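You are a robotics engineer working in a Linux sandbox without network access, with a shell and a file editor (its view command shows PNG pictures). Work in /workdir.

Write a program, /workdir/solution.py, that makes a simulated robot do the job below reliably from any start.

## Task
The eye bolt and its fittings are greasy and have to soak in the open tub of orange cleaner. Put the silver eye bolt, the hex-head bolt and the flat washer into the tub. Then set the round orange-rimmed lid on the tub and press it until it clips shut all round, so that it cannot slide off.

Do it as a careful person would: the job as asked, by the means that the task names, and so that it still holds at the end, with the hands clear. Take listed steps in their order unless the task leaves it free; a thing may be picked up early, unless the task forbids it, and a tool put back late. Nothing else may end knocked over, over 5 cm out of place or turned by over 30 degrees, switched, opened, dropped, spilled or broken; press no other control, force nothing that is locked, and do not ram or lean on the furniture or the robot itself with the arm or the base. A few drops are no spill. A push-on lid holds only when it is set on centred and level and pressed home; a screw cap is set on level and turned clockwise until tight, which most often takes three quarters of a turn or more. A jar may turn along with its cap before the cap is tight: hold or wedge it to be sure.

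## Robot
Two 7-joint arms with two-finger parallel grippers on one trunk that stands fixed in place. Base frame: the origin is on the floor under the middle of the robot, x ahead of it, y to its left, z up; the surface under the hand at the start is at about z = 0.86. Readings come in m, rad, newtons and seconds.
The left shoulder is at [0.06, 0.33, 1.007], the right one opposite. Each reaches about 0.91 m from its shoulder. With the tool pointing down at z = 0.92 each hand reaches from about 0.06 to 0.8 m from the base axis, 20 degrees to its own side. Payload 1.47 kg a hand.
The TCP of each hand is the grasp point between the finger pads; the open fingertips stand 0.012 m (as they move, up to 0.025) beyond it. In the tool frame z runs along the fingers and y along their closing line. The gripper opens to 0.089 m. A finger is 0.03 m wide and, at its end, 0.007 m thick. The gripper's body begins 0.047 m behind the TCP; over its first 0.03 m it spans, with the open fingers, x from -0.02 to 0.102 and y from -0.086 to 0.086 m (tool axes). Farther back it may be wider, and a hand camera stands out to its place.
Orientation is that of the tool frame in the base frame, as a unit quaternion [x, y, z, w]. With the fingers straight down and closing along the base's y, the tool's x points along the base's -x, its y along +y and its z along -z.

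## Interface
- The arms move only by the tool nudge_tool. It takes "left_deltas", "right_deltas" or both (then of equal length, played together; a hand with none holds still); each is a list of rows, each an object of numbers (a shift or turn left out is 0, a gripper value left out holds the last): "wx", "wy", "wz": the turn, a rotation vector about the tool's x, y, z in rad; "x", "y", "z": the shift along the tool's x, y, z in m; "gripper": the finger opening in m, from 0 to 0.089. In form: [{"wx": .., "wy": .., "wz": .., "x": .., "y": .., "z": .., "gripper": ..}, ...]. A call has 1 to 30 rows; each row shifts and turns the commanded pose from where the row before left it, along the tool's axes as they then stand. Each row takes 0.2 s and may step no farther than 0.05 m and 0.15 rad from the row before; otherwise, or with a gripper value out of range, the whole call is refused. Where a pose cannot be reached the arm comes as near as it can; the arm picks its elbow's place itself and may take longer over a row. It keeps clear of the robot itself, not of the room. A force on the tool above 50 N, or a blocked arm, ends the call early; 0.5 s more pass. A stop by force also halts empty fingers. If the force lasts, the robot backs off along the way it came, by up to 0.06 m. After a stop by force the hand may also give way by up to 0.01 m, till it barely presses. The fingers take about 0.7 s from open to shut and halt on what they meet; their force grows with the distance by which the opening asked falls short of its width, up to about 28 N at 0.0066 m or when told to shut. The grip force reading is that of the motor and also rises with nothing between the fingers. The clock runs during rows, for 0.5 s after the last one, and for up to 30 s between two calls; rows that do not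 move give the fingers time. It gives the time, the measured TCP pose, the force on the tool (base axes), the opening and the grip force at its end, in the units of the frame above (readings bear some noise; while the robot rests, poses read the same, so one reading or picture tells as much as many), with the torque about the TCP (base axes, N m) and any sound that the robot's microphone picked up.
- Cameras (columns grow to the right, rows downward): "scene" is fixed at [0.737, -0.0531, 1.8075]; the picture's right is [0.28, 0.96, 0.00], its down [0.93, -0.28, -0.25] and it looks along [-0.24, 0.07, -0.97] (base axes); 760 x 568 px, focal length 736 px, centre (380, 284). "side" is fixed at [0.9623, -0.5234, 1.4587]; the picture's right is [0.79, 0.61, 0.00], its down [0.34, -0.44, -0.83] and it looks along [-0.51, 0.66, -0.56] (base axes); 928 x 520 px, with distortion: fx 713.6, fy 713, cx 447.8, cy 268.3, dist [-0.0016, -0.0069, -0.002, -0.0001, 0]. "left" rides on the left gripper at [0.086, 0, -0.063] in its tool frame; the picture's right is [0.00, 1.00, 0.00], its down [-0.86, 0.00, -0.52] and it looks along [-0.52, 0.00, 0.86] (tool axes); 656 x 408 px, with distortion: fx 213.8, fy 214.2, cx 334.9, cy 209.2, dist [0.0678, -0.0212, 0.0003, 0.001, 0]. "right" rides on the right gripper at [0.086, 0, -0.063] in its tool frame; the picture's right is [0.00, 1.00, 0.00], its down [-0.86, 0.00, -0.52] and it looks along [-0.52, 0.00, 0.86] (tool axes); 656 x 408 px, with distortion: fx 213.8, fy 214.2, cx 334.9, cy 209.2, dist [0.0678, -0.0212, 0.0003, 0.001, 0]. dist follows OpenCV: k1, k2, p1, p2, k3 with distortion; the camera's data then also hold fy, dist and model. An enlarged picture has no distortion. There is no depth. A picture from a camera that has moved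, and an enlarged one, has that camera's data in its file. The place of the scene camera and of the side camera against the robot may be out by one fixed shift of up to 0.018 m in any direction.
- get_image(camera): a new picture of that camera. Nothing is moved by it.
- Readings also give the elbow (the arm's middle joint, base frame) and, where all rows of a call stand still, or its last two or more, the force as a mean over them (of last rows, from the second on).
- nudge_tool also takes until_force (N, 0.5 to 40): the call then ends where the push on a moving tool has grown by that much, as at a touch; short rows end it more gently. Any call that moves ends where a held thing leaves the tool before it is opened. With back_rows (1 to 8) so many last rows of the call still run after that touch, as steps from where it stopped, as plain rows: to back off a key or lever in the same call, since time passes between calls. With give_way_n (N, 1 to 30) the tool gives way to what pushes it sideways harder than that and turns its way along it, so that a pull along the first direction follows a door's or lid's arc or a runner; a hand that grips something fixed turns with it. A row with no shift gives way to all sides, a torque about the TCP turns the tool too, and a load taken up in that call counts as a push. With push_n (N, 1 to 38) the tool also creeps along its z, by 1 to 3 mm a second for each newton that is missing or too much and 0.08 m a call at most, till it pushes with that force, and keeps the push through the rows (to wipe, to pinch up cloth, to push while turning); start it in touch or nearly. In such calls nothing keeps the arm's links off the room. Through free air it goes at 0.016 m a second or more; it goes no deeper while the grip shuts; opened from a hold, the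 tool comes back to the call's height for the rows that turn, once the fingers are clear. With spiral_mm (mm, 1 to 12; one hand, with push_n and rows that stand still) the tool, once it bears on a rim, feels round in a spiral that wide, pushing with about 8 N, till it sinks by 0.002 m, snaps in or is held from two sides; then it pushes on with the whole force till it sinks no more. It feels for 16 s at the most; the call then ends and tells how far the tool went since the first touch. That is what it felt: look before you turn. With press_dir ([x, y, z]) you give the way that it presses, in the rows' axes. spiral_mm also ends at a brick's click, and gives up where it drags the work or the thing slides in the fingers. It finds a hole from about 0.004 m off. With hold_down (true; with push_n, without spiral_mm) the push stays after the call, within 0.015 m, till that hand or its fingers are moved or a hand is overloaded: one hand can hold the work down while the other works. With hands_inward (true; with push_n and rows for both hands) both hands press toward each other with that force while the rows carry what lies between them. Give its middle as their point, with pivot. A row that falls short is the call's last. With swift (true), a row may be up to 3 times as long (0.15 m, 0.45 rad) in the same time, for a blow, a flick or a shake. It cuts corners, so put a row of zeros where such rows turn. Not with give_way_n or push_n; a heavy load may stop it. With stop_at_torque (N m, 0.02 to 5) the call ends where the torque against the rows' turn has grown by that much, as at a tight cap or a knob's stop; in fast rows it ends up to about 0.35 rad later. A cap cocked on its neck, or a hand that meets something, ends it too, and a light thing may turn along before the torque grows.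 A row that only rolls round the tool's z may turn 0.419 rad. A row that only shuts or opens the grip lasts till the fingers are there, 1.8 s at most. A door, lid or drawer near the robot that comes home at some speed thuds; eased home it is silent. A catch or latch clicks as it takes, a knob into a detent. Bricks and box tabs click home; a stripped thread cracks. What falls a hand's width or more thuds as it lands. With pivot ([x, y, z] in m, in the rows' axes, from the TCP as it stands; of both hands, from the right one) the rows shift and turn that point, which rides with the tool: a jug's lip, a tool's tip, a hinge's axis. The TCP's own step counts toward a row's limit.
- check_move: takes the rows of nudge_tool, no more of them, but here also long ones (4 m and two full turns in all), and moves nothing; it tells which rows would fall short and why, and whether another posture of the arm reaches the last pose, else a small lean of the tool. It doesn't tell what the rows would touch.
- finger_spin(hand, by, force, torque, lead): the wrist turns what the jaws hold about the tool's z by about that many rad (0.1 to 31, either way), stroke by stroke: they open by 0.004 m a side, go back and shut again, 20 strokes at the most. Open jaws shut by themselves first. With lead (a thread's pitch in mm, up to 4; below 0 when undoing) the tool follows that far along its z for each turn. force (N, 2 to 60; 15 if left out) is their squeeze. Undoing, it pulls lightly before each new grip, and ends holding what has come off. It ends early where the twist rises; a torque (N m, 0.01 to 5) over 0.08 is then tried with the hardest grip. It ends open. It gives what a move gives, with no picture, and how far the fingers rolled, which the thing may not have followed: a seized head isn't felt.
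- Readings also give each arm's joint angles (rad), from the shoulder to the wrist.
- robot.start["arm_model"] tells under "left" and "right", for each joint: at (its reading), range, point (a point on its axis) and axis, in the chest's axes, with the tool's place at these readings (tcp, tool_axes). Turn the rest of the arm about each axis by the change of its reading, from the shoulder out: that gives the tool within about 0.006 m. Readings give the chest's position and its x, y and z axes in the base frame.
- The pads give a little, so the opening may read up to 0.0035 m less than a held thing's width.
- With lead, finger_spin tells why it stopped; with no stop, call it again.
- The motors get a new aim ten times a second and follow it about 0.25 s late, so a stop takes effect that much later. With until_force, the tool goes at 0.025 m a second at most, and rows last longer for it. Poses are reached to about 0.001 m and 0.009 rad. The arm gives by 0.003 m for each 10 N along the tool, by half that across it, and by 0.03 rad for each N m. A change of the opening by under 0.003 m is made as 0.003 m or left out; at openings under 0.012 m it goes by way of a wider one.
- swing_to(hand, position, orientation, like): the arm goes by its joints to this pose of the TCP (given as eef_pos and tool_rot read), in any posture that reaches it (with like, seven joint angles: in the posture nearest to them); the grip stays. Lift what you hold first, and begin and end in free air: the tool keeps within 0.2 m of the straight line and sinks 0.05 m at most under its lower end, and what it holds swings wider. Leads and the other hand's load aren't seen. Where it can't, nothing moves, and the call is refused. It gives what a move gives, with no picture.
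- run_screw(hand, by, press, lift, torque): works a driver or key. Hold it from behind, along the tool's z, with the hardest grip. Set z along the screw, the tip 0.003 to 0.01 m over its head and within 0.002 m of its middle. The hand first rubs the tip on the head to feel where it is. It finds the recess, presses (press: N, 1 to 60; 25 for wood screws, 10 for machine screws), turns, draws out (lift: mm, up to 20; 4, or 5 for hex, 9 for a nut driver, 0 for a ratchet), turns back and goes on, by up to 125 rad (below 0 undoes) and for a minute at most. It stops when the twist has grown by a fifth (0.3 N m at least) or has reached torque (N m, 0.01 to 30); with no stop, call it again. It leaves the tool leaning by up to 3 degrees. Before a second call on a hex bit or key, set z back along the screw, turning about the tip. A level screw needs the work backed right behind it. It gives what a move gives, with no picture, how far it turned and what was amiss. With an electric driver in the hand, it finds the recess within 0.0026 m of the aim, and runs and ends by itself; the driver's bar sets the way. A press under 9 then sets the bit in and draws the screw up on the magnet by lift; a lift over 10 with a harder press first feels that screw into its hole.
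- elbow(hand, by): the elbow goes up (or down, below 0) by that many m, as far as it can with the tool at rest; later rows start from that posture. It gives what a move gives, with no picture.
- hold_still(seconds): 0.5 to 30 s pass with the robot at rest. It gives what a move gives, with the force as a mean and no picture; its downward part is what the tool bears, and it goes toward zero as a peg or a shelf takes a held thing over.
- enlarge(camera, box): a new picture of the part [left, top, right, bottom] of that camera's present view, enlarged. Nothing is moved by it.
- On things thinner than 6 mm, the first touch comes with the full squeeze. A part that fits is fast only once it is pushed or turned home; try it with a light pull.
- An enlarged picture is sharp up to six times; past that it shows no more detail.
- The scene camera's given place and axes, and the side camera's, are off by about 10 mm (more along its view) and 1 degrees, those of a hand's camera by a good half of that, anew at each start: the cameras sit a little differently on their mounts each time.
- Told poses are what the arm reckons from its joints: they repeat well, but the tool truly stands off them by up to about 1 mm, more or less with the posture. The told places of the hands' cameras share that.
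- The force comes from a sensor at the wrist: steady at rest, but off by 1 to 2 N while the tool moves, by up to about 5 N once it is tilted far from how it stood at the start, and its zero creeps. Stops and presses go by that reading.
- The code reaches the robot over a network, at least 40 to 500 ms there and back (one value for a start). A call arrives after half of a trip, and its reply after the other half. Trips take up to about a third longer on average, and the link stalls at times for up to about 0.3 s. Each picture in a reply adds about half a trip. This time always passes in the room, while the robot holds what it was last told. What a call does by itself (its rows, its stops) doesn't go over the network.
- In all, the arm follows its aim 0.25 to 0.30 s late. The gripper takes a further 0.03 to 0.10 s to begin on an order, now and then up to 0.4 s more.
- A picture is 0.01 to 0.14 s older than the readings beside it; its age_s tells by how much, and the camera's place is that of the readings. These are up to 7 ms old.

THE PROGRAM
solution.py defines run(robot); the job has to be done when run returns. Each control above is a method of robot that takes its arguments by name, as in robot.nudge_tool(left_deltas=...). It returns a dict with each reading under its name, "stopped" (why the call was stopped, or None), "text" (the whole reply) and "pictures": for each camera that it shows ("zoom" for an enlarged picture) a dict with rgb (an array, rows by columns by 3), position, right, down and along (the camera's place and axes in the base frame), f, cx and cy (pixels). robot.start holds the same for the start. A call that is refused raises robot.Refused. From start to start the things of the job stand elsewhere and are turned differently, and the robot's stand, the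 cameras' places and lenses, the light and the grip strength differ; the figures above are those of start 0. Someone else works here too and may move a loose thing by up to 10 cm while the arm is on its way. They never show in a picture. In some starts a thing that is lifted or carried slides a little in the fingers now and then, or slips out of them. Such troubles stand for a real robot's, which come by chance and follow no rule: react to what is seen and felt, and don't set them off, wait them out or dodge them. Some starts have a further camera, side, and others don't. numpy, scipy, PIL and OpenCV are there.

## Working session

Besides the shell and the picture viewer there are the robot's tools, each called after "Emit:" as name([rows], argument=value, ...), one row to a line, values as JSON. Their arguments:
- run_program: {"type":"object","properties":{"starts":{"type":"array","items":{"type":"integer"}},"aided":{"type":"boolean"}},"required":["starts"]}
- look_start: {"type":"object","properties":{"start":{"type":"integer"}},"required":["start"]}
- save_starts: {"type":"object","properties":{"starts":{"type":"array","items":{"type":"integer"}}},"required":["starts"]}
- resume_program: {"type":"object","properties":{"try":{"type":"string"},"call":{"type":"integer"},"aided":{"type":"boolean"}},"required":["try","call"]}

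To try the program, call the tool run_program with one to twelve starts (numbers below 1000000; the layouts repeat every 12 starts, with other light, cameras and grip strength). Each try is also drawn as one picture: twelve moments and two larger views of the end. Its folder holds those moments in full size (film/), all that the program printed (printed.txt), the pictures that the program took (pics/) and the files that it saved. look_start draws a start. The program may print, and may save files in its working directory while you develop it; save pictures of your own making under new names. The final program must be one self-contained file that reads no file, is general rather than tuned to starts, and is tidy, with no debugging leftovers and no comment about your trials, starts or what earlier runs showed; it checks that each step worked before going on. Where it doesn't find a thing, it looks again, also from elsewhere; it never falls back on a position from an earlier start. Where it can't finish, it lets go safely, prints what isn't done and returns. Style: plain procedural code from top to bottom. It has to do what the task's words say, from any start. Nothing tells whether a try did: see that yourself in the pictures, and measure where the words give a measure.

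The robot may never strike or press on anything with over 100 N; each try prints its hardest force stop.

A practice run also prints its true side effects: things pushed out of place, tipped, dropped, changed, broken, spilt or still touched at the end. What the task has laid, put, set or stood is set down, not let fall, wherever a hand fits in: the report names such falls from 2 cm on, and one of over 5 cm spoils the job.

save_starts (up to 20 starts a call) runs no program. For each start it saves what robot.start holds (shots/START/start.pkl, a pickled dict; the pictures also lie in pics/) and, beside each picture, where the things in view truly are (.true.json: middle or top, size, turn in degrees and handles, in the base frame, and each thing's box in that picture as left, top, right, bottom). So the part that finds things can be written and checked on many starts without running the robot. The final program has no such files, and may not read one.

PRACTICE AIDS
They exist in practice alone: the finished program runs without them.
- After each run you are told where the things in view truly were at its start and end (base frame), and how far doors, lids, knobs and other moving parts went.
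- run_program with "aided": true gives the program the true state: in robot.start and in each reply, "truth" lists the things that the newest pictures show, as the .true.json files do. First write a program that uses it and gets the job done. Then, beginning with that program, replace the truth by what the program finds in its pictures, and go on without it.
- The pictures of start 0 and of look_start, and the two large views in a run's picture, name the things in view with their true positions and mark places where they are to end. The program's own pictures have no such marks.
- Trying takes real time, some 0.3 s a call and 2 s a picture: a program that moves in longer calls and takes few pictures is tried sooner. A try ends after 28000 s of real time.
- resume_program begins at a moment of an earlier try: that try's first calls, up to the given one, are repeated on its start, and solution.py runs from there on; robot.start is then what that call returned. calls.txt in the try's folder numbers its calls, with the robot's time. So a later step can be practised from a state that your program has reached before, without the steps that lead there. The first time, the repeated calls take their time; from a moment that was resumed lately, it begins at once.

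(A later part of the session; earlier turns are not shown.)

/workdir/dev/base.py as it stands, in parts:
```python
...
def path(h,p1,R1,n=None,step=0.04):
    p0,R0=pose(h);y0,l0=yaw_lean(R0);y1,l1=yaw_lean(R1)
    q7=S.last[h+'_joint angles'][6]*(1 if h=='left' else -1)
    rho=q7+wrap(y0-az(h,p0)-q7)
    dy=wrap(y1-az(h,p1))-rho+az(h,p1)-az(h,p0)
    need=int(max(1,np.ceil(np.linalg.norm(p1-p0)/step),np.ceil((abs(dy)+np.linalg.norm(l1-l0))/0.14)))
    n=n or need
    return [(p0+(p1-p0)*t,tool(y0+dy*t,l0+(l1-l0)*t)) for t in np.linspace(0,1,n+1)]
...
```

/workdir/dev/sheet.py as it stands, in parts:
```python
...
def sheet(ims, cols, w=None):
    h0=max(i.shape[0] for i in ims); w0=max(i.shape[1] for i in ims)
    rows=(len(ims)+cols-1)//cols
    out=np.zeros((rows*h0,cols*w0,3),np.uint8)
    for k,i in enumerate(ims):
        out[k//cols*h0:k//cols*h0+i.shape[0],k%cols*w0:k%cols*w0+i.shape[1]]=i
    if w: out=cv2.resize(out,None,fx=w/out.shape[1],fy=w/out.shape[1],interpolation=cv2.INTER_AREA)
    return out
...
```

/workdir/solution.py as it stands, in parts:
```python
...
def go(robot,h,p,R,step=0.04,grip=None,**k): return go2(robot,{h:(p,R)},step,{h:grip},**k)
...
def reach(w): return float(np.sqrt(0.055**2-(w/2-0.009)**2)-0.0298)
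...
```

View /workdir/dev/s1.png

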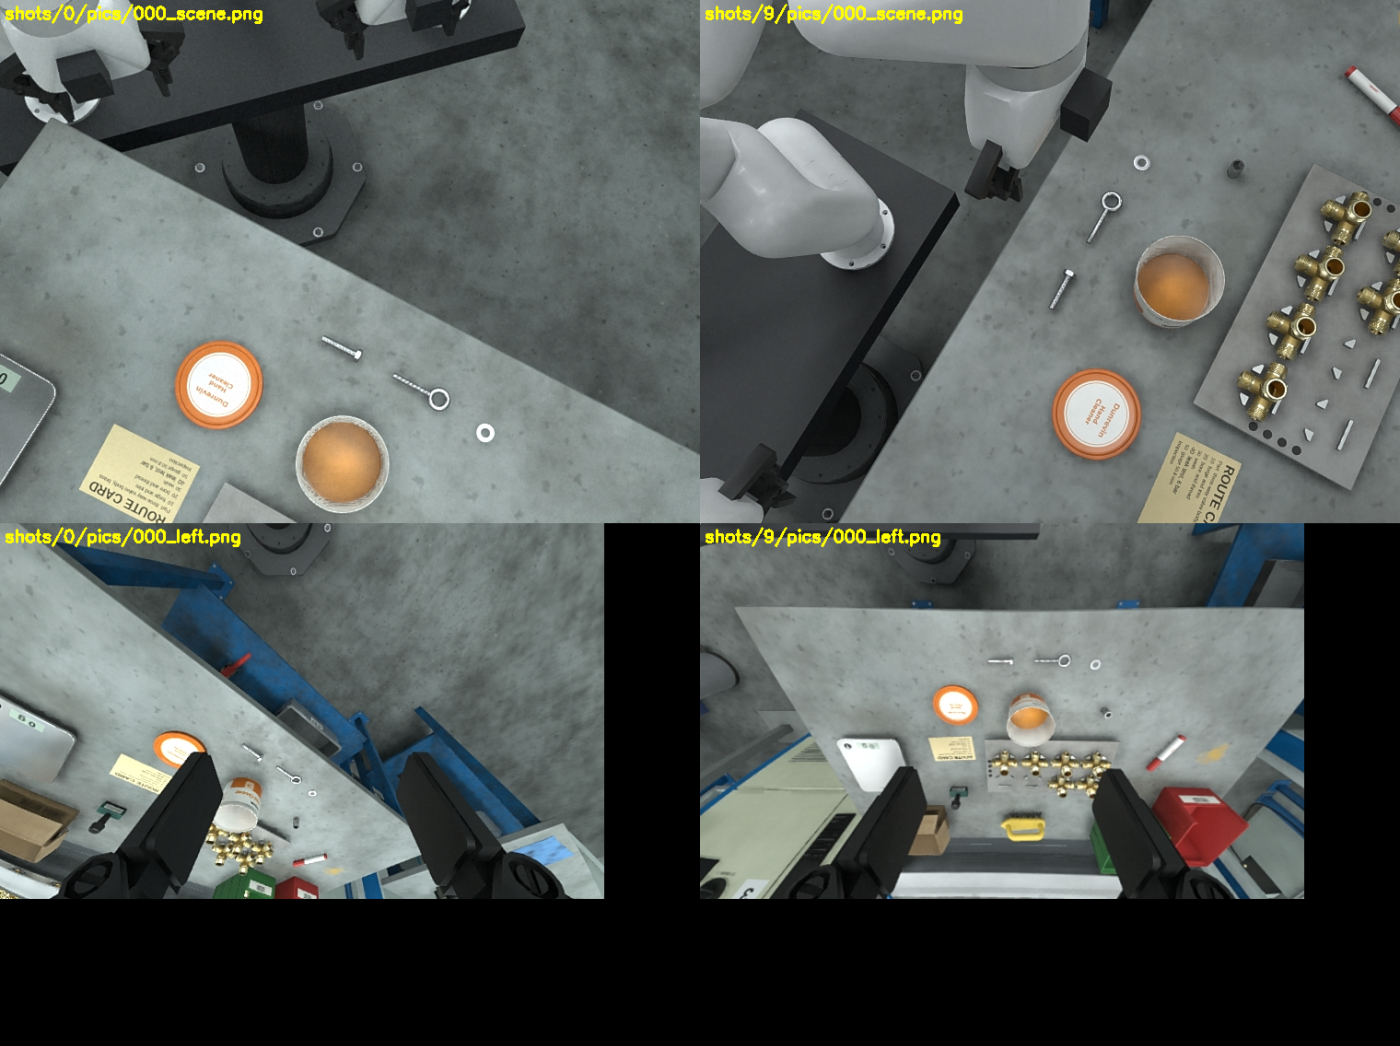

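```bash
cd /workdir; python - <<'E'
import pickle,numpy as np
for i in (0,1,6,9,13,19):
    s=pickle.load(open(f'shots/{i}/start.pkl','rb'))
    print(i,s['chest position'],s['chest axes'],{k:(v['rgb'].shape,v['rgb'].dtype,round(v['f'])) for k,v in s['pictures'].items()},[k for k in s['pictures']['scene']])
print(s.keys())
for h in ('left','right'):
    m=s['arm_model'][h]
    print(h,m)
print(type(s['pictures']['scene']['position']))
E
mkdir -p dev/src
cat > dev/src/a_head.py <<'E'
"""Put the eye bolt, the hex-head bolt and the washer into the tub and clip the lid on.

Things are found by their outlines, first in the fixed cameras and then from close by with the
hand cameras. The lid is wider than a gripper opens, so it is carried between both hands.
Lengths are in m, angles in rad, places in the base frame.
"""
from itertools import product
from types import SimpleNamespace

import cv2
import numpy as np
from scipy.ndimage import gaussian_filter1d, map_coordinates
from scipy.optimize import least_squares
from scipy.spatial import cKDTree
from scipy.spatial.transform import Rotation

HANDS = ("left", "right")
SHOULDER = {"left": np.array([0.06, 0.33, 1.007]), "right": np.array([0.06, -0.33, 1.007])}
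CAMERA_PLACE = np.array([0.086, 0.0, -0.063])       # of a hand camera, in the tool frame
CAMERA_AXIS = np.array([-0.517, 0.0, 0.856])
OPEN = 0.089
UP = np.array([0.0, 0.0, 1.0])

BENCH = 0.86
TUB_RADIUS, RIM_RADIUS, TUB_HEIGHT = 0.055, 0.0545, 0.089
LID_RADIUS, LABEL_RADIUS, LABEL_HEIGHT = 0.059, 0.043, 0.008
RIM = BENCH + TUB_HEIGHT

# Outlines from above, about each thing's middle, with the head or eye toward +x.
# circles: (x, radius); bars: (x from, x to, half width); height: of the outline over the bench.
THINGS = {
    "eye bolt": dict(height=0.004, circles=[(0.0265, 0.016), (0.0265, 0.008)], bars=[(-0.0425, 0.012, 0.004)]),
    "bolt": dict(height=0.007, circles=[], bars=[(-0.029, 0.022, 0.005), (0.022, 0.029, 0.0095)]),
    "washer": dict(height=0.002, circles=[(0.0, 0.012), (0.0, 0.0064)], bars=[]),
    "lid": dict(height=LABEL_HEIGHT, circles=[(0.0, LID_RADIUS), (0.0, LABEL_RADIUS)], bars=[]),
    "tub": dict(height=TUB_HEIGHT, circles=[(0.0, TUB_RADIUS)], bars=[]),
}


class GiveUp(Exception):
    """The job cannot be carried on."""


# ---------------------------------------------------------------- geometry

def wrap(angle):
    return (angle + np.pi) % (2 * np.pi) - np.pi


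def heading(angle):
    """Level unit vector, or vectors, at this angle."""
    return np.stack([np.cos(angle), np.sin(angle), np.zeros_like(angle, dtype=float)], -1)


def turn(vector):
    return Rotation.from_rotvec(vector).as_matrix()


def level_distance(a, b):
    return np.linalg.norm((np.asarray(a) - b)[..., :2], axis=-1)


def at_height(place, z):
    return np.array([place[0], place[1], z])

E
cat > dev/src/b_vision.py <<'E'

# ---------------------------------------------------------------- pictures

def project(picture, points):
    """Pixels of points; far outside the picture for points that it cannot show."""
    d = points - picture["position"]
    depth = np.maximum(d @ picture["along"], 1e-4)
    x, y = d @ picture["right"] / depth, d @ picture["down"] / depth
    r2 = x * x + y * y
    k1, k2, p1, p2, k3 = picture.get("dist", np.zeros(5))
    gain = 1 + k1 * r2 + k2 * r2 ** 2 + k3 * r2 ** 3
    u = picture["cx"] + picture["f"] * (x * gain + 2 * p1 * x * y + p2 * (r2 + 2 * x * x))
    v = picture["cy"] + picture.get("fy", picture["f"]) * (y * gain + p1 * (r2 + 2 * y * y) + 2 * p2 * x * y)
    return np.where((r2 < 3.5)[..., None], np.stack([u, v], -1), -1000.0)


def shown(picture, pixels):
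    """Which pixels lie in the picture and are not hidden by the hand's own fingers."""
    rows, columns = picture["rgb"].shape[:2]
    u, v = pixels[..., 0], pixels[..., 1]
    inside = (u > 2) & (u < columns - 3) & (v > 2) & (v < rows - 3)
    if "hidden" in picture:
        inside &= picture["hidden"][v.clip(0, rows - 1).astype(int), u.clip(0, columns - 1).astype(int)] == 0
    return inside


def top_view(picture, centre, half, step):
    """The level plane through centre as seen from above: x along columns, y along rows."""
    ticks = np.arange(-half, half + step / 2, step)
    grid = centre + np.stack([*np.meshgrid(ticks, ticks), np.zeros((len(ticks),) * 2)], -1)
    pixels = project(picture, grid).astype(np.float32)
    shrink = picture["f"] * step / np.linalg.norm(centre - picture["position"])
    rgb = cv2.GaussianBlur(picture["rgb"].astype(np.float32), (0, 0), max(0.4 * shrink, 0.3))
    view = cv2.remap(rgb, pixels - 0.5, None, cv2.INTER_CUBIC, borderMode=cv2.BORDER_REPLICATE)
    return view.clip(0, 255), shown(picture, pixels), grid


def features(view, valid):
    """Per pixel: edge direction (doubled angle, two channels), edge strength and orangeness."""
    log = np.log(cv2.GaussianBlur(view, (0, 0), 0.8) + 12)
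    slope = cv2.Sobel(log, cv2.CV_32F, 1, 0) + 1j * cv2.Sobel(log, cv2.CV_32F, 0, 1)
    power = (np.abs(slope) ** 2).mean(-1)
    floor = 10 * np.percentile(power[valid], 35) + 0.003
    edge = (slope ** 2).mean(-1) / (power + floor)
    warmth = log[..., 0] - log[..., 2]
    warmth -= np.percentile(warmth[valid], 25)
    orange = ((warmth - 0.3) / 0.3).clip(0, 1)
    return [(channel * valid).astype(np.float32) for channel in (edge.real, edge.imag, np.abs(edge), orange)]


def body_mask(name, x, y):
    """Which points lie within the thing's outer outline."""
    mask = np.zeros(x.shape, bool)
    for cx, radius in THINGS[name]["circles"]:
        mask |= np.hypot(x - cx, y) <= radius
    for start, end, half in THINGS[name]["bars"]:
        mask |= (x >= start) & (x <= end) & (np.abs(y) <= half)
    return mask


def outline(name):
    """Points a millimetre apart along the thing's edges, and the edges' normals as angles."""
    edges = []
    for cx, radius in THINGS[name]["circles"]:
        edges += [(cx + radius * np.cos(a), radius * np.sin(a), a) for a in np.arange(0, 2 * np.pi, 0.001 / radius)]
    for start, end, half in THINGS[name]["bars"]:
        edges += [(x, y, np.pi / 2) for x in np.arange(start + 0.0005, end, 0.001) for y in (-half, half)]
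        edges += [(x, y, 0.0) for x in (start, end) for y in np.arange(-half + 0.0005, half, 0.001)]
    x, y, normal = np.array(edges).T
    dx, dy = 0.0006 * np.cos(normal), 0.0006 * np.sin(normal)
    buried = body_mask(name, x + dx, y + dy) & body_mask(name, x - dx, y - dy) & (normal == 0)
    return x[~buried], y[~buried], normal[~buried]


def template(name, angle, step):
    """Kernels for the features: the outline counts for the thing, edges round about it against it."""
    x, y, normal = outline(name)
    half = int((np.hypot(x, y).max() + 0.012) / step)
    c, s = np.cos(angle), np.sin(angle)
    columns, rows = (np.rint(v / step).astype(int) + half for v in (c * x - s * y, s * x + c * y))
    kernels = np.zeros((4, 2 * half + 1, 2 * half + 1), np.float32)
    np.add.at(kernels[0], (rows, columns), np.cos(2 * (normal + angle)) / len(x))
    np.add.at(kernels[1], (rows, columns), np.sin(2 * (normal + angle)) / len(x))
    gy, gx = np.mgrid[-half:half + 1, -half:half + 1] * step
    body = body_mask(name, c * gx + s * gy, c * gy - s * gx)
    radius = np.hypot(gx, gy)
    if name == "lid":
        regions = [(3, (radius > 0.046) & (radius < 0.057), 0.5), (3, radius < 0.036, -0.8), (3, radius > 0.063, -0.3)]
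    elif name == "tub":
        regions = [(3, radius < 0.025, 0.5), (3, radius > 0.06, -0.5)]
    else:
        away = cv2.distanceTransform((~body).astype(np.uint8), cv2.DIST_L2, 3) * step
        regions = [(2, (away > 0.004) & (away < 0.011), -0.8), (3, away < 0.004, -1.0)]
    for channel, region, weight in regions:
        kernels[channel] += weight * region / region.sum()
    return kernels


def match(picture, name, near, half, step, base=BENCH):
    """The likeliest places of a thing within half of near, best first, as (score, place, angle)."""
    centre = at_height(near, base + THINGS[name]["height"])
    view, valid, grid = top_view(picture, centre, half + 0.07, step)
    if valid.mean() < 0.02:
        return []
    channels = features(view, valid)
    best, best_angle = np.full(valid.shape, -1.0), np.zeros(valid.shape)
    for angle in np.radians(np.arange(0, 360, 5)) if THINGS[name]["bars"] else [0.0]:
        score = sum(cv2.filter2D(channel, -1, kernel, borderType=cv2.BORDER_CONSTANT)
                    for channel, kernel in zip(channels, template(name, angle, step)))
        best_angle[score > best] = angle
        best = np.maximum(best, score)
    best[level_distance(grid, centre) > half] = -1
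    found = []
    for _ in range(4):
        peak = np.unravel_index(best.argmax(), best.shape)
        found.append((float(best[peak]), grid[peak], best_angle[peak]))
        best[level_distance(grid, grid[peak]) < 0.035] = -1
    return found

E
cat > dev/v1.py <<'E'
import pickle,json,time,sys
exec(open('dev/src/a_head.py').read()+open('dev/src/b_vision.py').read())
NAME={'tub':'hand cleaner tub'}
def truth(i):
    T={}
    for c in ('scene','side','left','right'):
        try:
            for t in json.load(open(f'shots/{i}/pics/000_{c}.true.json'))['things']: T[t['name']]=t
        except FileNotFoundError: pass
    T['tub']=T['hand cleaner tub']
    if 'lid' not in T:
        a=np.radians(T['tub']['yaw']+90);T['lid']=dict(centre=np.array(T['tub']['centre'])+turn([0,0,a])@[-0.01,-0.19,0],yaw=0)
    return T
cam=sys.argv[1]
for i in range(20):
    s=pickle.load(open(f'shots/{i}/start.pkl','rb'));T=truth(i)
    if cam not in s['pictures']: continue
    p=s['pictures'][cam];t0=time.time();out=[]
    for n in THINGS:
        f=match(p,n,[0.55,0.1,0],0.62,0.002) if n in('lid','tub') else match(p,n,T['tub']['centre'],0.36,0.00125)
        d=[level_distance(x[1],np.array(T[n]['centre'])) for x in f]
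        k=int(np.argmin(d))
        oth=max(x[0] for j,x in enumerate(f) if j!=k)
        out.append('%s #%d %.2f/%.2f %2.0fmm%s'%(n[:4],k,f[k][0],oth,d[k]*1e3,' %4.0f'%np.degrees(wrap(f[k][2]-np.radians(T[n]['yaw']))) if THINGS[n]['bars'] else ''))
    print('%2d'%i,' | '.join(out),'%.0fs'%(time.time()-t0))
E
python dev/v1.py scene
```

```text
< truncated: earlier output is in /tmp/bash_jobs.1000/704998db4b51/stdout >
], [-0.0002, 1.0, 0.0], [0.0, 0.0, 1.0]] {'scene': ((568, 760, 3), dtype('uint8'), 736), 'right': ((408, 656, 3), dtype('uint8'), 214), 'left': ((408, 656, 3), dtype('uint8'), 214), 'side': ((520, 928, 3), dtype('uint8'), 714)} ['position', 'right', 'down', 'along', 'f', 'cx', 'cy', 'age_s', 'rgb']
1 [-0.0002, 0.0001, 1.007] [[1.0, -0.0002, 0.0], [0.0002, 1.0, 0.0], [0.0, 0.0, 1.0]] {'scene': ((568, 760, 3), dtype('uint8'), 731), 'right': ((408, 656, 3), dtype('uint8'), 214), 'left': ((408, 656, 3), dtype('uint8'), 214), 'side': ((520, 928, 3), dtype('uint8'), 714)} ['position', 'right', 'down', 'along', 'f', 'cx', 'cy', 'age_s', 'rgb']
6 [-0.0001, 0.0001, 1.007] [[1.0, 0.0002, 0.0], [-0.0002, 1.0, 0.0], [0.0, 0.0, 1.0]] {'scene': ((568, 760, 3), dtype('uint8'), 780), 'right': ((408, 656, 3), dtype('uint8'), 214), 'left': ((408, 656, 3), dtype('uint8'), 214), 'side': ((520, 928, 3), dtype('uint8'), 584)} ['position', 'right', 'down', 'along', 'f', 'cx', 'cy', 'age_s', 'rgb']
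9 [0.0001, 0.0, 1.0069] [[1.0, -0.0002, 0.0], [0.0002, 1.0, 0.0], [0.0, 0.0, 1.0]] {'scene': ((568, 760, 3), dtype('uint8'), 780), 'right': ((408, 656, 3), dtype('uint8'), 214), 'left': ((408, 656, 3), dtype('uint8'), 214), 'side': ((520, 928, 3), dtype('uint8'), 567)} ['position', 'right', 'down', 'along', 'f', 'cx', 'cy', 'age_s', 'rgb']
13 [-0.0001, 0.0001, 1.0071] [[1.0, -0.0002, 0.0], [0.0002, 1.0, 0.0], [0.0, 0.0, 1.0]] {'scene': ((568, 760, 3), dtype('uint8'), 780), 'right': ((408, 656, 3), dtype('uint8'), 214), 'left': ((408, 656, 3), dtype('uint8'), 214), 'side': ((520, 928, 3), dtype('uint8'), 714)} ['position', 'right', 'down', 'along', 'f', 'cx', 'cy', 'age_s', 'rgb']
19 [-0.0, 0.0, 1.007] [[1.0, 0.0002, 0.0], [-0.0002, 1.0, 0.0], [0.0, 0.0, 1.0]] {'scene': ((568, 760, 3), dtype('uint8'), 708), 'right': ((408, 656, 3), dtype('uint8'), 214), 'left': ((408, 656, 3), dtype('uint8'), 214), 'side': ((520, 928, 3), dtype('uint8'), 714)} ['position', 'right', 'down', 'along', 'f', 'cx', 'cy', 'age_s', 'rgb']
dict_keys(['stopped', 'text', 'time', 'left_eef_pos', 'left_tool_rot', 'left_contact_force', 'left_wrist_torque', 'left_width', 'left_finger_force', 'left_joint angles', 'left_elbow', 'right_eef_pos', 'right_tool_rot', 'right_contact_force', 'right_wrist_torque', 'right_width', 'right_finger_force', 'right_joint angles', 'right_elbow', 'chest position', 'chest axes', 'pictures', 'arm_model'])
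left {'at': [0.82798, -0.26948, -0.23195, 1.43676, -0.06545, 1.96716, -2.56284], 'range': [[-3.05433, 3.05433], [-2.02458, 2.05949], [-3.05433, 3.05433], [-0.05236, 3.15905], [-3.05433, 3.05433], [-1.65806, 3.10669], [-3.05433, 3.05433]], 'point': [[0.06, 0.33, 0.0], [0.06, 0.33, 0.0], [0.0072, 0.3874, 0.2824], [0.0494, 0.3593, 0.296], [0.2919, 0.2072, 0.4994], [0.2919, 0.2072, 0.4994], [0.3554, 0.1655, 0.4024]], 'axis': [[0.0, 0.0, -1.0], [0.7365, 0.6764, 0.0], [0.18, -0.196, -0.9639], [0.5669, 0.8215, -0.0612], [-0.7726, 0.5045, -0.3856], [0.547, 0.8371, -0.0009], [0.001, 0.0004, 1.0]], 'slides': [False, False, False, False, False, False, False], 'tcp': [0.3553, 0.1655, 0.2526], 'tool_axes': [[-1.0, 0.0, 0.001], [0.0, 1.0, -0.0004], [-0.001, -0.0004, -1.0]]}
right {'at': [1.16902, -0.51191, -0.44576, 1.83958, -0.21694, 1.7668, -2.41065], 'range': [[-3.05433, 3.05433], [-2.02458, 2.05949], [-3.05433, 3.05433], [-0.05236, 3.15905], [-3.05433, 3.05433], [-1.65806, 3.10669], [-3.05433, 3.05433]], 'point': [[0.06, -0.33, 0.0], [0.06, -0.33, 0.0], [0.0039, -0.4621, 0.2554], [0.0408, -0.433, 0.2786], [0.2911, -0.2308, 0.4196], [0.2911, -0.2308, 0.4196], [0.3476, -0.1801, 0.3226]], 'axis': [[0.0, 0.0, 1.0], [-0.9204, 0.3911, 0.0], [-0.1916, -0.4509, 0.8718], [-0.6834, 0.6988, 0.2112], [0.73, 0.6551, 0.1947], [-0.6679, 0.7443, 0.0001], [-0.0001, 0.0001, -1.0]], 'slides': [False, False, False, False, False, False, False], 'tcp': [0.3476, -0.1801, 0.1728], 'tool_axes': [[-1.0, -0.0004, 0.0001], [-0.0004, 1.0, 0.0001], [-0.0001, 0.0001, -1.0]]}
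<class 'numpy.ndarray'>
Still running in the background as job /tmp/bash_jobs.1000/704998db4b51 (pid 2030).
```

```bash
sleep 20; tail -22 /tmp/bash_jobs.1000/704998db4b51/stdout | cut -c1-200; ps aux | grep v1.py | head -3
```

```text
0 [0.0, 0.0, 1.0068] [[1.0, 0.0002, 0.0], [-0.0002, 1.0, 0.0], [0.0, 0.0, 1.0]] {'scene': ((568, 760, 3), dtype('uint8'), 736), 'right': ((408, 656, 3), dtype('uint8'), 214), 'left': ((408, 656, 3), d
1 [-0.0002, 0.0001, 1.007] [[1.0, -0.0002, 0.0], [0.0002, 1.0, 0.0], [0.0, 0.0, 1.0]] {'scene': ((568, 760, 3), dtype('uint8'), 731), 'right': ((408, 656, 3), dtype('uint8'), 214), 'left': ((408, 656,
6 [-0.0001, 0.0001, 1.007] [[1.0, 0.0002, 0.0], [-0.0002, 1.0, 0.0], [0.0, 0.0, 1.0]] {'scene': ((568, 760, 3), dtype('uint8'), 780), 'right': ((408, 656, 3), dtype('uint8'), 214), 'left': ((408, 656,
9 [0.0001, 0.0, 1.0069] [[1.0, -0.0002, 0.0], [0.0002, 1.0, 0.0], [0.0, 0.0, 1.0]] {'scene': ((568, 760, 3), dtype('uint8'), 780), 'right': ((408, 656, 3), dtype('uint8'), 214), 'left': ((408, 656, 3)
13 [-0.0001, 0.0001, 1.0071] [[1.0, -0.0002, 0.0], [0.0002, 1.0, 0.0], [0.0, 0.0, 1.0]] {'scene': ((568, 760, 3), dtype('uint8'), 780), 'right': ((408, 656, 3), dtype('uint8'), 214), 'left': ((408, 65
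19 [-0.0, 0.0, 1.007] [[1.0, 0.0002, 0.0], [-0.0002, 1.0, 0.0], [0.0, 0.0, 1.0]] {'scene': ((568, 760, 3), dtype('uint8'), 708), 'right': ((408, 656, 3), dtype('uint8'), 214), 'left': ((408, 656, 3), 
dict_keys(['stopped', 'text', 'time', 'left_eef_pos', 'left_tool_rot', 'left_contact_force', 'left_wrist_torque', 'left_width', 'left_finger_force', 'left_joint angles', 'left_elbow', 'right_eef_pos',
left {'at': [0.82798, -0.26948, -0.23195, 1.43676, -0.06545, 1.96716, -2.56284], 'range': [[-3.05433, 3.05433], [-2.02458, 2.05949], [-3.05433, 3.05433], [-0.05236, 3.15905], [-3.05433, 3.05433], [-1.
right {'at': [1.16902, -0.51191, -0.44576, 1.83958, -0.21694, 1.7668, -2.41065], 'range': [[-3.05433, 3.05433], [-2.02458, 2.05949], [-3.05433, 3.05433], [-0.05236, 3.15905], [-3.05433, 3.05433], [-1.
<class 'numpy.ndarray'>
agent     2160  0.0  0.0   4320  2700 ?        S    15:40   0:00 grep v1.py
```

```bash
kill -- -$(cat /tmp/bash_jobs.1000/704998db4b51/pid); cd /workdir; python - <<'E'
s=open('dev/src/b_vision.py').read()
a=s.index('    channels = features(view, valid)\n    best')
b=s.index('    best[level_distance(grid, centre) > half]')
s=s[:a]+'''    size = (fft.next_fast_len(len(view) + 8, real=True),) * 2
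    spectra = fft.rfft2(features(view, valid), size)
    best, best_angle = np.full(valid.shape, -1.0), np.zeros(valid.shape)
    for angle in np.radians(np.arange(0, 180, 6)) if THINGS[name]["bars"] else [0.0]:
        kernels = template(name, angle, step)
        shift, kernels = kernels.shape[1] // 2, fft.rfft2(kernels, size)
        for flip, weights, roll in ((0, kernels.conj(), shift), (np.pi, kernels, -shift)):
            score = np.roll(fft.irfft2((spectra * weights).sum(0), size), roll, (0, 1))[:len(view), :len(view)]
            best_angle[score > best] = angle + flip
            best = np.maximum(best, score)
'''+s[b:]
s=s.replace('return [(channel * valid).astype(np.float32) for channel in (edge.real, edge.imag, np.abs(edge), orange)]','return (np.stack([edge.real, edge.imag, np.abs(edge), orange]) * valid).astype(np.float32)')
open('dev/src/b_vision.py','w').write(s)
s=open('dev/src/a_head.py').read()
s=s.replace('from scipy.ndimage','from scipy import fft\nfrom scipy.ndimage')
open('dev/src/a_head.py','w').write(s)
E
sed -i 's/0.36,0.00125/0.33,0.0014/' dev/v1.py; timeout 500 python -u dev/v1.py scene
```

```text
 0 eye  #0 0.29/0.25 13mm -171 | bolt #3 0.23/0.30 18mm -177 | wash #0 0.80/0.26 10mm | lid #0 1.45/0.33 20mm | tub #0 1.36/0.95 18mm 3s
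 1 eye  #0 0.37/0.22  8mm -180 | bolt #2 0.33/0.35 149mm -180 | wash #0 0.83/0.32  8mm | lid #0 1.43/0.35  7mm | tub #0 1.30/0.86  7mm 4s
 2 eye  #0 0.39/0.24  4mm -177 | bolt #3 0.30/0.35 217mm    3 | wash #0 0.85/0.35  4mm | lid #0 1.45/0.59  3mm | tub #0 1.39/0.92  2mm 4s
 3 eye  #0 0.43/0.26 13mm -177 | bolt #3 0.24/0.33 11mm  177 | wash #0 0.81/0.32 13mm | lid #0 1.47/0.43  8mm | tub #0 1.40/0.94 12mm 3s
 4 eye  #0 0.28/0.26 37mm -180 | bolt #2 0.24/0.30 23mm    0 | wash #0 0.80/0.41 39mm | lid #0 1.46/0.47 30mm | tub #2 0.82/1.28 12mm 3s
 5 eye  #0 0.36/0.24 34mm  171 | bolt #2 0.29/0.32 27mm -177 | wash #0 0.82/0.30 33mm | lid #0 1.45/0.49 24mm | tub #0 1.37/0.94 24mm 3s
 6 eye  #0 0.28/0.25 12mm  177 | bolt #1 0.27/0.36 14mm -171 | wash #0 0.81/0.24 13mm | lid #0 1.46/0.38  9mm | tub #0 1.45/0.92 10mm 3s
 7 eye  #0 0.38/0.24  5mm -177 | bolt #0 0.33/0.32  7mm -177 | wash #0 0.86/0.32  8mm | lid #0 1.46/0.54  4mm | tub #0 1.37/0.93  4mm 3s
 8 eye  #0 0.33/0.27 19mm -180 | bolt #3 0.22/0.27 123mm    0 | wash #0 0.82/0.28 22mm | lid #0 1.45/0.40 19mm | tub #2 0.71/1.38 20mm 3s
 9 eye  #0 0.30/0.27  4mm -180 | bolt #3 0.25/0.31 255mm    0 | wash #0 0.80/0.38  6mm | lid #0 1.45/0.49  6mm | tub #0 1.27/0.95  9mm 4s
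10 eye  #0 0.33/0.22  8mm -177 | bolt #2 0.26/0.27 12mm   -3 | wash #0 0.80/0.29  6mm | lid #0 1.47/0.39  8mm | tub #0 1.39/0.93  7mm 4s
11 eye  #0 0.32/0.24 23mm -174 | bolt #3 0.25/0.37 212mm    0 | wash #0 0.79/0.22 26mm | lid #0 1.47/0.54 15mm | tub #0 1.39/0.96 21mm 4s
12 eye  #0 0.32/0.23 20mm -177 | bolt #0 0.31/0.30 237mm    3 | wash #0 0.82/0.33 16mm | lid #0 1.45/0.35 17mm | tub #0 1.37/0.94 14mm 3s
13 eye  #0 0.32/0.26 16mm -174 | bolt #0 0.36/0.32 152mm -180 | wash #0 0.76/0.35 12mm | lid #0 1.45/0.41 13mm | tub #0 1.43/0.90 12mm 4s
14 eye  #0 0.28/0.24 14mm  177 | bolt #2 0.24/0.29 108mm   -3 | wash #0 0.83/0.32 14mm | lid #0 1.46/0.35 13mm | tub #0 1.41/0.94 14mm 4s
15 eye  #0 0.47/0.23 27mm -177 | bolt #3 0.33/0.41 357mm  177 | wash #0 0.79/0.31 30mm | lid #0 1.35/0.34 21mm | tub #0 1.27/1.02 23mm 3s
16 eye  #0 0.31/0.23  4mm -174 | bolt #1 0.28/0.29 215mm    0 | wash #0 0.76/0.22  8mm | lid #0 1.47/0.55  2mm | tub #0 1.37/0.95  6mm 4s
17 eye  #0 0.29/0.26 21mm  177 | bolt #1 0.31/0.32 192mm -177 | wash #0 0.84/0.32 23mm | lid #0 1.47/0.40 24mm | tub #1 1.00/1.41 12mm 4s
18 eye  #0 0.33/0.24 15mm -171 | bolt #2 0.27/0.34 234mm    3 | wash #0 0.85/0.33 12mm | lid #0 1.47/0.36 14mm | tub #0 1.39/0.94 15mm 4s
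19 eye  #0 0.36/0.23 11mm -177 | bolt #2 0.25/0.30  9mm -177 | wash #0 0.83/0.26 14mm | lid #0 1.37/0.39  3mm | tub #0 1.32/0.93  9mm 3s
```

```bash
cd /workdir; cat > dev/v2.py <<'E'
import pickle,json,time,sys
exec(open('dev/src/a_head.py').read()+open('dev/src/b_vision.py').read())
exec(open('dev/v1.py').read().split("cam=sys")[0].split("\n",2)[2])
sys.path.insert(0,'dev');from sheet import sheet
ims=[]
for i in (0,1,4,8,9,14,17,18):
    s=pickle.load(open(f'shots/{i}/start.pkl','rb'));T=truth(i)
    p=s['pictures']['scene']
    c=(np.array(T['eye bolt']['centre'])*2+T['tub']['centre'])/3
    v,valid,g=top_view(p,at_height(c,0.865),0.19,0.0011)
    ims.append(v.astype(np.uint8)[...,::-1])
cv2.imwrite('dev/s1.png',sheet(ims,4))
E
python dev/v2.py
```

```text
(no output)
```

View /workdir/dev/s1.png

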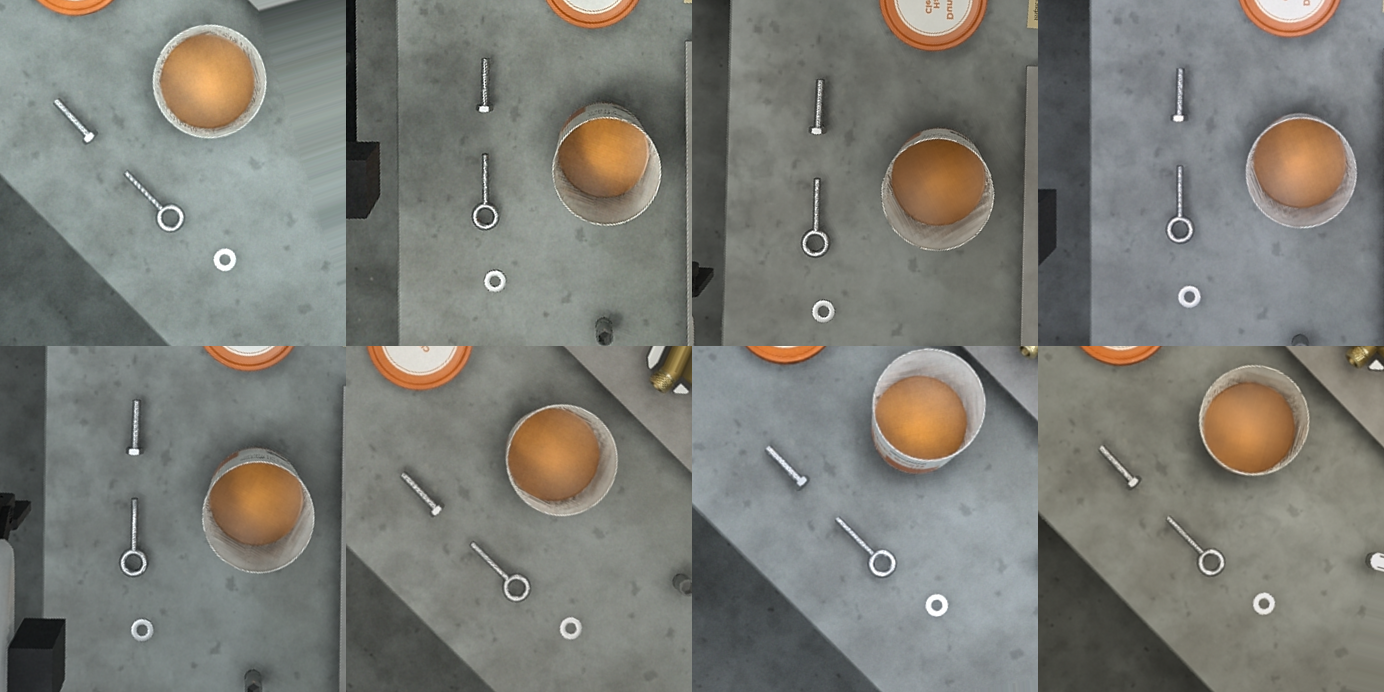

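```bash
cd /workdir; python - <<'E'
s=open('dev/src/b_vision.py').read()
s=s.replace('''def features(view, valid):
    """Per pixel: edge direction (doubled angle, two channels), edge strength and orangeness."""''','''def features(view, valid, step):
    """Per pixel: edge direction (doubled angle, two channels), unlikeness to the bench, orangeness."""''')
s=s.replace('''    warmth = log''','''    grey = (log.mean(-1) * 45).astype(np.uint8)
    unlike = np.abs(log.mean(-1) - (cv2.medianBlur(grey, int(0.05 / step) | 1) + 0.5) / 45)
    unlike = cv2.morphologyEx(((unlike - 0.06) / 0.12).clip(0, 1), cv2.MORPH_CLOSE, np.ones((int(0.003 / step) | 1,) * 2))
    warmth = log''')
s=s.replace('np.abs(edge), orange','unlike, orange').replace('features(view, valid), size','features(view, valid, step), size')
s=s.replace("regions = [(2, (away > 0.004) & (away < 0.011), -0.8), (3, away < 0.004, -1.0)]","regions = [(2, body, 0.8), (2, (away > 0.003) & (away < 0.011), -1.2), (3, away < 0.004, -1.0)]")
open('dev/src/b_vision.py','w').write(s)
s=open('dev/v1.py').read()
s=s.replace("k=int(np.argmin(d))","k=int(np.argmin(np.maximum(d,0.045)))")
open('dev/v1.py','w').write(s)
E
timeout 500 python -u dev/v1.py scene
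```

```text
 0 eye  #0 1.18/0.80 15mm -177 | bolt #0 1.17/1.04 18mm -177 | wash #0 1.70/1.05 10mm | lid #0 1.45/0.33 20mm | tub #0 1.36/0.95 18mm 5s
 1 eye  #0 1.34/0.78  8mm -180 | bolt #0 1.15/1.06 10mm -180 | wash #0 1.70/1.04  8mm | lid #0 1.43/0.35  7mm | tub #0 1.30/0.86  7mm 4s
 2 eye  #0 1.22/0.84  4mm -177 | bolt #0 1.12/1.05  2mm -177 | wash #0 1.73/1.16  4mm | lid #0 1.45/0.59  3mm | tub #0 1.39/0.92  2mm 4s
 3 eye  #0 1.35/0.86 13mm -177 | bolt #0 1.21/1.05 11mm -177 | wash #0 1.74/1.21 13mm | lid #0 1.47/0.43  8mm | tub #0 1.40/0.94 12mm 4s
 4 eye  #0 1.24/0.79 35mm -174 | bolt #1 1.06/1.07 24mm    0 | wash #0 1.73/0.95 39mm | lid #0 1.46/0.47 30mm | tub #0 1.28/0.95 36mm 4s
 5 eye  #0 1.23/0.84 30mm -177 | bolt #0 1.17/1.03 27mm -177 | wash #0 1.71/1.06 33mm | lid #0 1.45/0.49 24mm | tub #0 1.37/0.94 24mm 4s
 6 eye  #0 1.26/0.81 11mm -177 | bolt #0 1.07/1.05 11mm -177 | wash #0 1.70/1.12 13mm | lid #0 1.46/0.38  9mm | tub #0 1.45/0.92 10mm 4s
 7 eye  #0 1.31/0.86  5mm -177 | bolt #0 1.18/1.07  7mm -177 | wash #0 1.74/1.10  8mm | lid #0 1.46/0.54  4mm | tub #0 1.37/0.93  4mm 4s
 8 eye  #0 1.26/0.76 22mm -180 | bolt #0 1.17/1.09 20mm -180 | wash #0 1.73/1.02 22mm | lid #0 1.45/0.40 19mm | tub #0 1.38/0.93 21mm 4s
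 9 eye  #0 1.20/0.82  4mm -174 | bolt #0 1.12/1.04  6mm -180 | wash #0 1.74/0.98  6mm | lid #0 1.45/0.49  6mm | tub #0 1.27/0.95  9mm 4s
10 eye  #0 1.29/0.83  8mm -177 | bolt #0 1.17/1.05  7mm -177 | wash #0 1.73/1.09  6mm | lid #0 1.47/0.39  8mm | tub #0 1.39/0.93  7mm 4s
11 eye  #0 1.28/0.80 23mm -174 | bolt #1 1.11/1.15 17mm -180 | wash #0 1.67/0.96 26mm | lid #0 1.47/0.54 15mm | tub #0 1.39/0.96 21mm 4s
12 eye  #0 1.26/0.88 17mm  177 | bolt #0 1.12/0.98 18mm -177 | wash #0 1.74/1.14 16mm | lid #0 1.45/0.35 17mm | tub #0 1.37/0.94 14mm 4s
13 eye  #0 1.23/0.81 15mm -180 | bolt #0 1.09/1.04 16mm -180 | wash #0 1.71/1.06 12mm | lid #0 1.45/0.41 13mm | tub #0 1.43/0.90 12mm 4s
14 eye  #0 1.22/0.79 14mm  177 | bolt #0 1.10/1.05 12mm -177 | wash #0 1.74/1.05 15mm | lid #0 1.46/0.35 13mm | tub #0 1.41/0.94 14mm 4s
15 eye  #0 1.46/0.82 27mm -177 | bolt #0 1.21/1.10 24mm -177 | wash #0 1.52/1.08 30mm | lid #0 1.35/0.34 21mm | tub #0 1.27/1.02 23mm 4s
16 eye  #0 1.30/0.80  3mm -174 | bolt #0 1.17/1.13  3mm -180 | wash #0 1.70/1.07  8mm | lid #0 1.47/0.55  2mm | tub #0 1.37/0.95  6mm 4s
17 eye  #0 1.23/0.79 21mm  177 | bolt #0 1.08/1.00 20mm -177 | wash #0 1.76/0.97 23mm | lid #0 1.47/0.40 24mm | tub #0 1.41/1.00 27mm 4s
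18 eye  #0 1.23/0.83 12mm -177 | bolt #0 1.18/1.04 15mm -177 | wash #0 1.77/1.16 12mm | lid #0 1.47/0.36 14mm | tub #0 1.39/0.94 15mm 4s
19 eye  #0 1.28/0.80 11mm -177 | bolt #0 1.13/1.03  5mm -177 | wash #0 1.74/1.08 14mm | lid #0 1.37/0.39  3mm | tub #0 1.32/0.93  9mm 4s
```

```bash
cd /workdir; cat > dev/src/c_motion.py <<'E'

# ---------------------------------------------------------------- the hands and their moves

def tool_axes(yaw, lean=(0.0, 0.0)):
    """Tool frame with its x (the camera's side) at yaw and the fingers leaning toward lean."""
    c, s = np.cos(yaw), np.sin(yaw)
    return turn([lean[1], -lean[0], 0]) @ np.array([[c, s, 0], [s, -c, 0], [0, 0, -1.0]])


def yaw_and_lean(axes):
    lean = axes[:2, 2] / np.sinc(np.arccos(np.clip(-axes[2, 2], -1, 1)) / np.pi)
    x = turn([-lean[1], lean[0], 0]) @ axes[:, 0]
    return np.arctan2(x[1], x[0]), lean


def bearing(hand, place):
    d = place - SHOULDER[hand]
    return np.arctan2(d[..., 1], d[..., 0])


def wrist_roll(hand, place, axes):
    return wrap(yaw_and_lean(axes)[0] - bearing(hand, place))


def spare_reach(hand, place, axes):
    """How much farther the arm could stretch at this pose; below 0 where it is out of reach."""
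    d = place - 0.2465 * axes[:, 2] - SHOULDER[hand]
    along = d @ axes[:, 2]
    return 0.64 - np.hypot(np.sqrt(np.maximum((d * d).sum(-1) - along ** 2, 0)) - 0.076, along)


def tip_length(width):
    """How far the fingertips stand beyond the TCP at this opening."""
    return np.sqrt(0.055 ** 2 - (width / 2 - 0.009) ** 2) - 0.0298


def hull_points(sections, spacing=0.006):
    """Points on a solid given by rectangular sections (z, x from, x to, y from, y to)."""
    points = []
    for a, b in zip(np.array(sections), np.array(sections[1:])):
        for z, x0, x1, y0, y1 in np.linspace(a, b, int(np.abs(b - a).max() / spacing) + 2):
            xs, ys = (np.linspace(p, q, int(abs(q - p) / spacing) + 2) for p, q in ((x0, x1), (y0, y1)))
            points += [(x, y, z) for x in xs for y in ys if x in (x0, x1) or y in (y0, y1)]
    return np.array(points)


def finger_points(width):
    """The finger on the +y side with its links, in the tool frame."""
    tip, y = tip_length(width), width / 2
    pad = hull_points([(tip - back, -0.0155, 0.0155, y, y + 0.0065) for back in (0, 0.04)])
    links = hull_points([(tip - back, -0.008, 0.008, y + inner, y + outer) for back, inner, outer in (
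        (0.009, 0.006, 0.0135), (0.046, 0.0, 0.018), (0.058, 0.0, 0.035), (0.061, 0.0, 0.052), (0.072, 0.0, 0.052))])
    return np.vstack([pad, links])


def hand_points(width):
    """Fingers, body and camera, in the tool frame."""
    body = hull_points([(-0.047, -0.025, 0.025, -0.052, 0.052), (-0.08, -0.037, 0.037, -0.052, 0.052),
                        (-0.085, -0.06, 0.045, -0.052, 0.052), (-0.13, -0.06, 0.05, -0.052, 0.052),
                        (-0.25, -0.05, 0.05, -0.05, 0.05)], 0.012)
    camera = hull_points([(z, 0.072, 0.111, -0.022, 0.022) for z in (-0.06, -0.11)], 0.012)
    finger = finger_points(width)
    return np.vstack([finger, finger * [1, -1, 1], body, camera])


def pose(bot, hand):
    return np.array(bot.now[hand + "_eef_pos"]), Rotation.from_quat(bot.now[hand + "_tool_rot"]).as_matrix()


def opening(bot, hand):
    return bot.now[hand + "_width"]


def make_row(axes, shift, rotation=np.zeros(3)):
    """A row for a shift and a turn that are given in base axes."""
    return dict(zip(("x", "y", "z", "wx", "wy", "wz"), map(float, [*axes.T @ shift, *axes.T @ rotation])))


def play(bot, rows, **options):
    """Play the rows of one hand or both; False if something ended them early."""
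    for first in range(0, len(next(iter(rows.values()))), 30):
        bot.now = bot.robot.nudge_tool(**{hand + "_deltas": own[first:first + 30] for hand, own in rows.items()}, **options)
        if bot.now["stopped"]:
            return False
    return True


def rows_to(bot, goals, step):
    """Rows that take hands straight to their goal poses, turning each wrist the way that it can go."""
    ways = {}
    for hand, (place, axes) in goals.items():
        start, start_axes = pose(bot, hand)
        (yaw, lean), (_, goal_lean) = yaw_and_lean(start_axes), yaw_and_lean(axes)
        joint = bot.now[hand + "_joint angles"][6] * (1 if hand == "left" else -1)
        roll = joint + wrap(wrist_roll(hand, start, start_axes) - joint)
        swing = wrist_roll(hand, place, axes) - roll + bearing(hand, place) - bearing(hand, start)
        ways[hand] = np.r_[start, yaw, lean], np.r_[place - start, swing, goal_lean - lean]
    count = 1 + int(max(max(np.linalg.norm(way[:3]) / step, (abs(way[3]) + np.linalg.norm(way[4:])) / 0.14)
                        for _, way in ways.values()))
    rows = {}
    for hand, (start, way) in ways.items():
        frames = [tool_axes(at[3], at[4:]) for at in np.linspace(start, start + way, count + 1)]
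        rows[hand] = [make_row(a, way[:3] / count, Rotation.from_matrix(b @ a.T).as_rotvec())
                      for a, b in zip(frames, frames[1:])]
    return rows


def move(bot, goals, step=0.04, within=0.003):
    """Take hands straight to their goal poses; False if one was stopped or did not get there."""
    for _ in range(3):
        if not play(bot, rows_to(bot, goals, step)):
            return False
        errors = [(np.linalg.norm(pose(bot, hand)[0] - place), Rotation.from_matrix(pose(bot, hand)[1].T @ axes).magnitude())
                  for hand, (place, axes) in goals.items()]
        if all(off < within and angle < 0.02 for off, angle in errors):
            return True
    return False


def shift(bot, hand, by, step=0.02, **options):
    """Shift one hand; False if something ended the move early."""
    count = int(np.linalg.norm(by) / step) + 1
    return play(bot, {hand: [make_row(pose(bot, hand)[1], by / count)] * count}, **options)


def feel_down(bot, hand, depth, force=2.0):
    """Lower the hand gently by depth at most; True if it met something."""
    return not shift(bot, hand, -depth * UP, 0.001, until_force=force)


def grip(bot, hand, width):
    play(bot, {hand: [{"gripper": float(width)}] * 3})


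def above(hand, place, axes):
    """This pose raised to the height of travel, and drawn toward the shoulder as far as reach demands."""
    place = at_height(place, max(place[2], TRAVEL))
    while spare_reach(hand, place, axes) < 0:
        place = place - 0.003 * heading(bearing(hand, place))
    return place, axes


def rise(bot, hands):
    goals = {hand: above(hand, *pose(bot, hand)) for hand in hands if pose(bot, hand)[0][2] < TRAVEL - 0.005}
    return not goals or move(bot, goals, 0.02, 0.006)


def travel(bot, goals):
    """Take hands over everything on the bench to above their goals, and any other hand out of the way."""
    idle = {hand: rest_pose(hand) for hand in HANDS
            if hand not in goals and np.linalg.norm(pose(bot, hand)[0] - rest_pose(hand)[0]) > 0.02}
    return (rise(bot, HANDS) and (not idle or move(bot, idle, within=0.02))
            and (not goals or move(bot, {hand: above(hand, *goal) for hand, goal in goals.items()})))


def rest_pose(hand):
    side = 1 if hand == "left" else -1
    return np.array([0.25, 0.58 * side, 1.15]), tool_axes(0.9 * side)


def nearer_hand(place):
    return min(HANDS, key=lambda hand: level_distance(place, SHOULDER[hand]))


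def view_pose(hand, place, distance, roll=0.0):
    """A pose from which the hand's camera looks at place from about this far."""
    outward = bearing(hand, place)
    least = np.clip(1.8 * (level_distance(place, SHOULDER[hand]) - 0.3), 0, 0.5) * np.cos(roll) ** 2
    for lean in np.arange(least, 1.1, 0.04):
        axes = tool_axes(outward + roll, lean * heading(outward))
        tcp = place - axes @ (distance * CAMERA_AXIS + CAMERA_PLACE)
        tcp[2] = max(tcp[2], TRAVEL)
        if spare_reach(hand, tcp, axes) > 0.005:
            break
    return above(hand, tcp, axes)

E
cat > dev/src/d_look.py <<'E'

# ---------------------------------------------------------------- looking

def remount(picture, place, axes, mount):
    """The picture with its camera's place and axes corrected by mount (a shift and a turn in the tool frame)."""
    rotation = axes @ turn(mount[3:]) @ axes.T
    return {**picture, "position": picture["position"] + axes @ mount[:3],
            **{key: rotation @ picture[key] for key in ("right", "down", "along")}}


def hand_picture(bot, hand, centre=None, half=None):
    """A picture of the hand's camera, enlarged to half round centre if these are given."""
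    place, axes = pose(bot, hand)
    if centre is None:
        picture = bot.robot.get_image(camera=hand)["pictures"][hand]
    else:
        first, (first_place, first_axes) = bot.first[hand]
        corners = centre + half * heading(np.arange(16) * np.pi / 8)
        pixels = project(first, (corners - place) @ axes @ first_axes.T + first_place)
        size = first["rgb"].shape[1::-1]
        low, high = pixels.min(0).clip(0, np.subtract(size, 24)), pixels.max(0).clip(24, size)
        box = [int(v) for v in (*low, *np.maximum(high, low + 24))]
        picture = bot.robot.enlarge(camera=hand, box=box)["pictures"]["zoom"]
    picture = remount(picture, place, axes, bot.mount[hand])
    picture["hidden"] = np.zeros(picture["rgb"].shape[:2], np.uint8)
    for side in (1, -1):
        pixels = project(picture, place + (finger_points(opening(bot, hand)) * [1, side, 1]) @ axes.T)
        cv2.fillConvexPoly(picture["hidden"], cv2.convexHull(pixels[pixels[:, 0] != -1000].astype(np.int32)), 1)
    picture["hidden"] = cv2.dilate(picture["hidden"], np.ones((int(0.03 * picture["f"]) | 1,) * 2, np.uint8))
    return picture

E
sed -i 's/^RIM = BENCH + TUB_HEIGHT/RIM = BENCH + TUB_HEIGHT\nTRAVEL = RIM + 0.07                                 # TCP height at which a hand clears all on the bench/' dev/src/a_head.py
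cat > dev/dbg.py <<'E'

import pickle
TRUE={}
def note(r):
    for t in r.get('truth',[]) or []:
        TRUE[{'hand cleaner tub':'tub'}.get(t['name'],t['name'])]=t
class Spy:
    def __init__(s,robot): s._r=robot;s.start=robot.start;s.Refused=robot.Refused;s.n=0;note(robot.start)
    def __getattr__(s,k):
        f=getattr(s._r,k)
        def g(**a):
            r=f(**a);s.n+=1;note(r)
            if r.get('stopped') or r.get('heard'): print('   [%d] %s'%(s.n,k),str(r.get('stopped'))[:70],r.get('heard') or '')
            return r
        return g
def tp(n): return np.array(TRUE[n]['centre'],float)
E
cat > dev/t_data.py <<'E'
def run(robot):
    robot=Spy(robot)
    bot=SimpleNamespace(robot=robot,now=robot.start,mount={h:np.zeros(6) for h in HANDS})
    bot.first={h:(robot.start['pictures'][h],pose(bot,h)) for h in HANDS}
    print(travel(bot,{}))
    robot.get_image(camera='scene')
    if 'lid' not in TRUE:
        TRUE['lid']=dict(centre=tp('tub')+turn([0,0,np.radians(TRUE['tub']['yaw']+90)])@[-0.01,-0.19,0])
    D=[]
    def shot(h,n,dist,roll,off=np.zeros(3)):
        c=at_height(tp(n),BENCH+THINGS[n]['height'])
        ok=travel(bot,{h:view_pose(h,c+off,dist,roll)})
        c=at_height(tp(n),BENCH+THINGS[n]['height'])
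        p=hand_picture(bot,h,c,0.08 if n in('lid','tub') else 0.07)
        print(h,n,ok,bot.now[h+'_eef_pos'],bot.now[h+'_joint angles'][6],p['rgb'].shape,round(p['f']),np.linalg.norm(p['position']-c).round(3),tp(n))
        D.append(dict(h=h,n=n,pic=p,pose=pose(bot,h),true=dict(TRUE[n]),w=opening(bot,h)))
    for h in HANDS:
        for dist,roll in ((0.24,-1.4),(0.32,-0.6),(0.24,0),(0.32,0.6),(0.24,1.4)): shot(h,'lid',dist,roll)
        for dist,roll in ((0.2,1.0),(0.2,0),(0.2,-1.0)): shot(h,'tub',dist,roll)
        for n in ('eye bolt','bolt','washer'):
            if nearer_hand(tp(n))==h: shot(h,n,0.24,0)
    pickle.dump(D,open('data.pkl','wb'))
E
cat dev/src/[a-d]_*.py dev/dbg.py dev/t_data.py > solution.py; python -c "
import solution"
```

```text
(no output)
```

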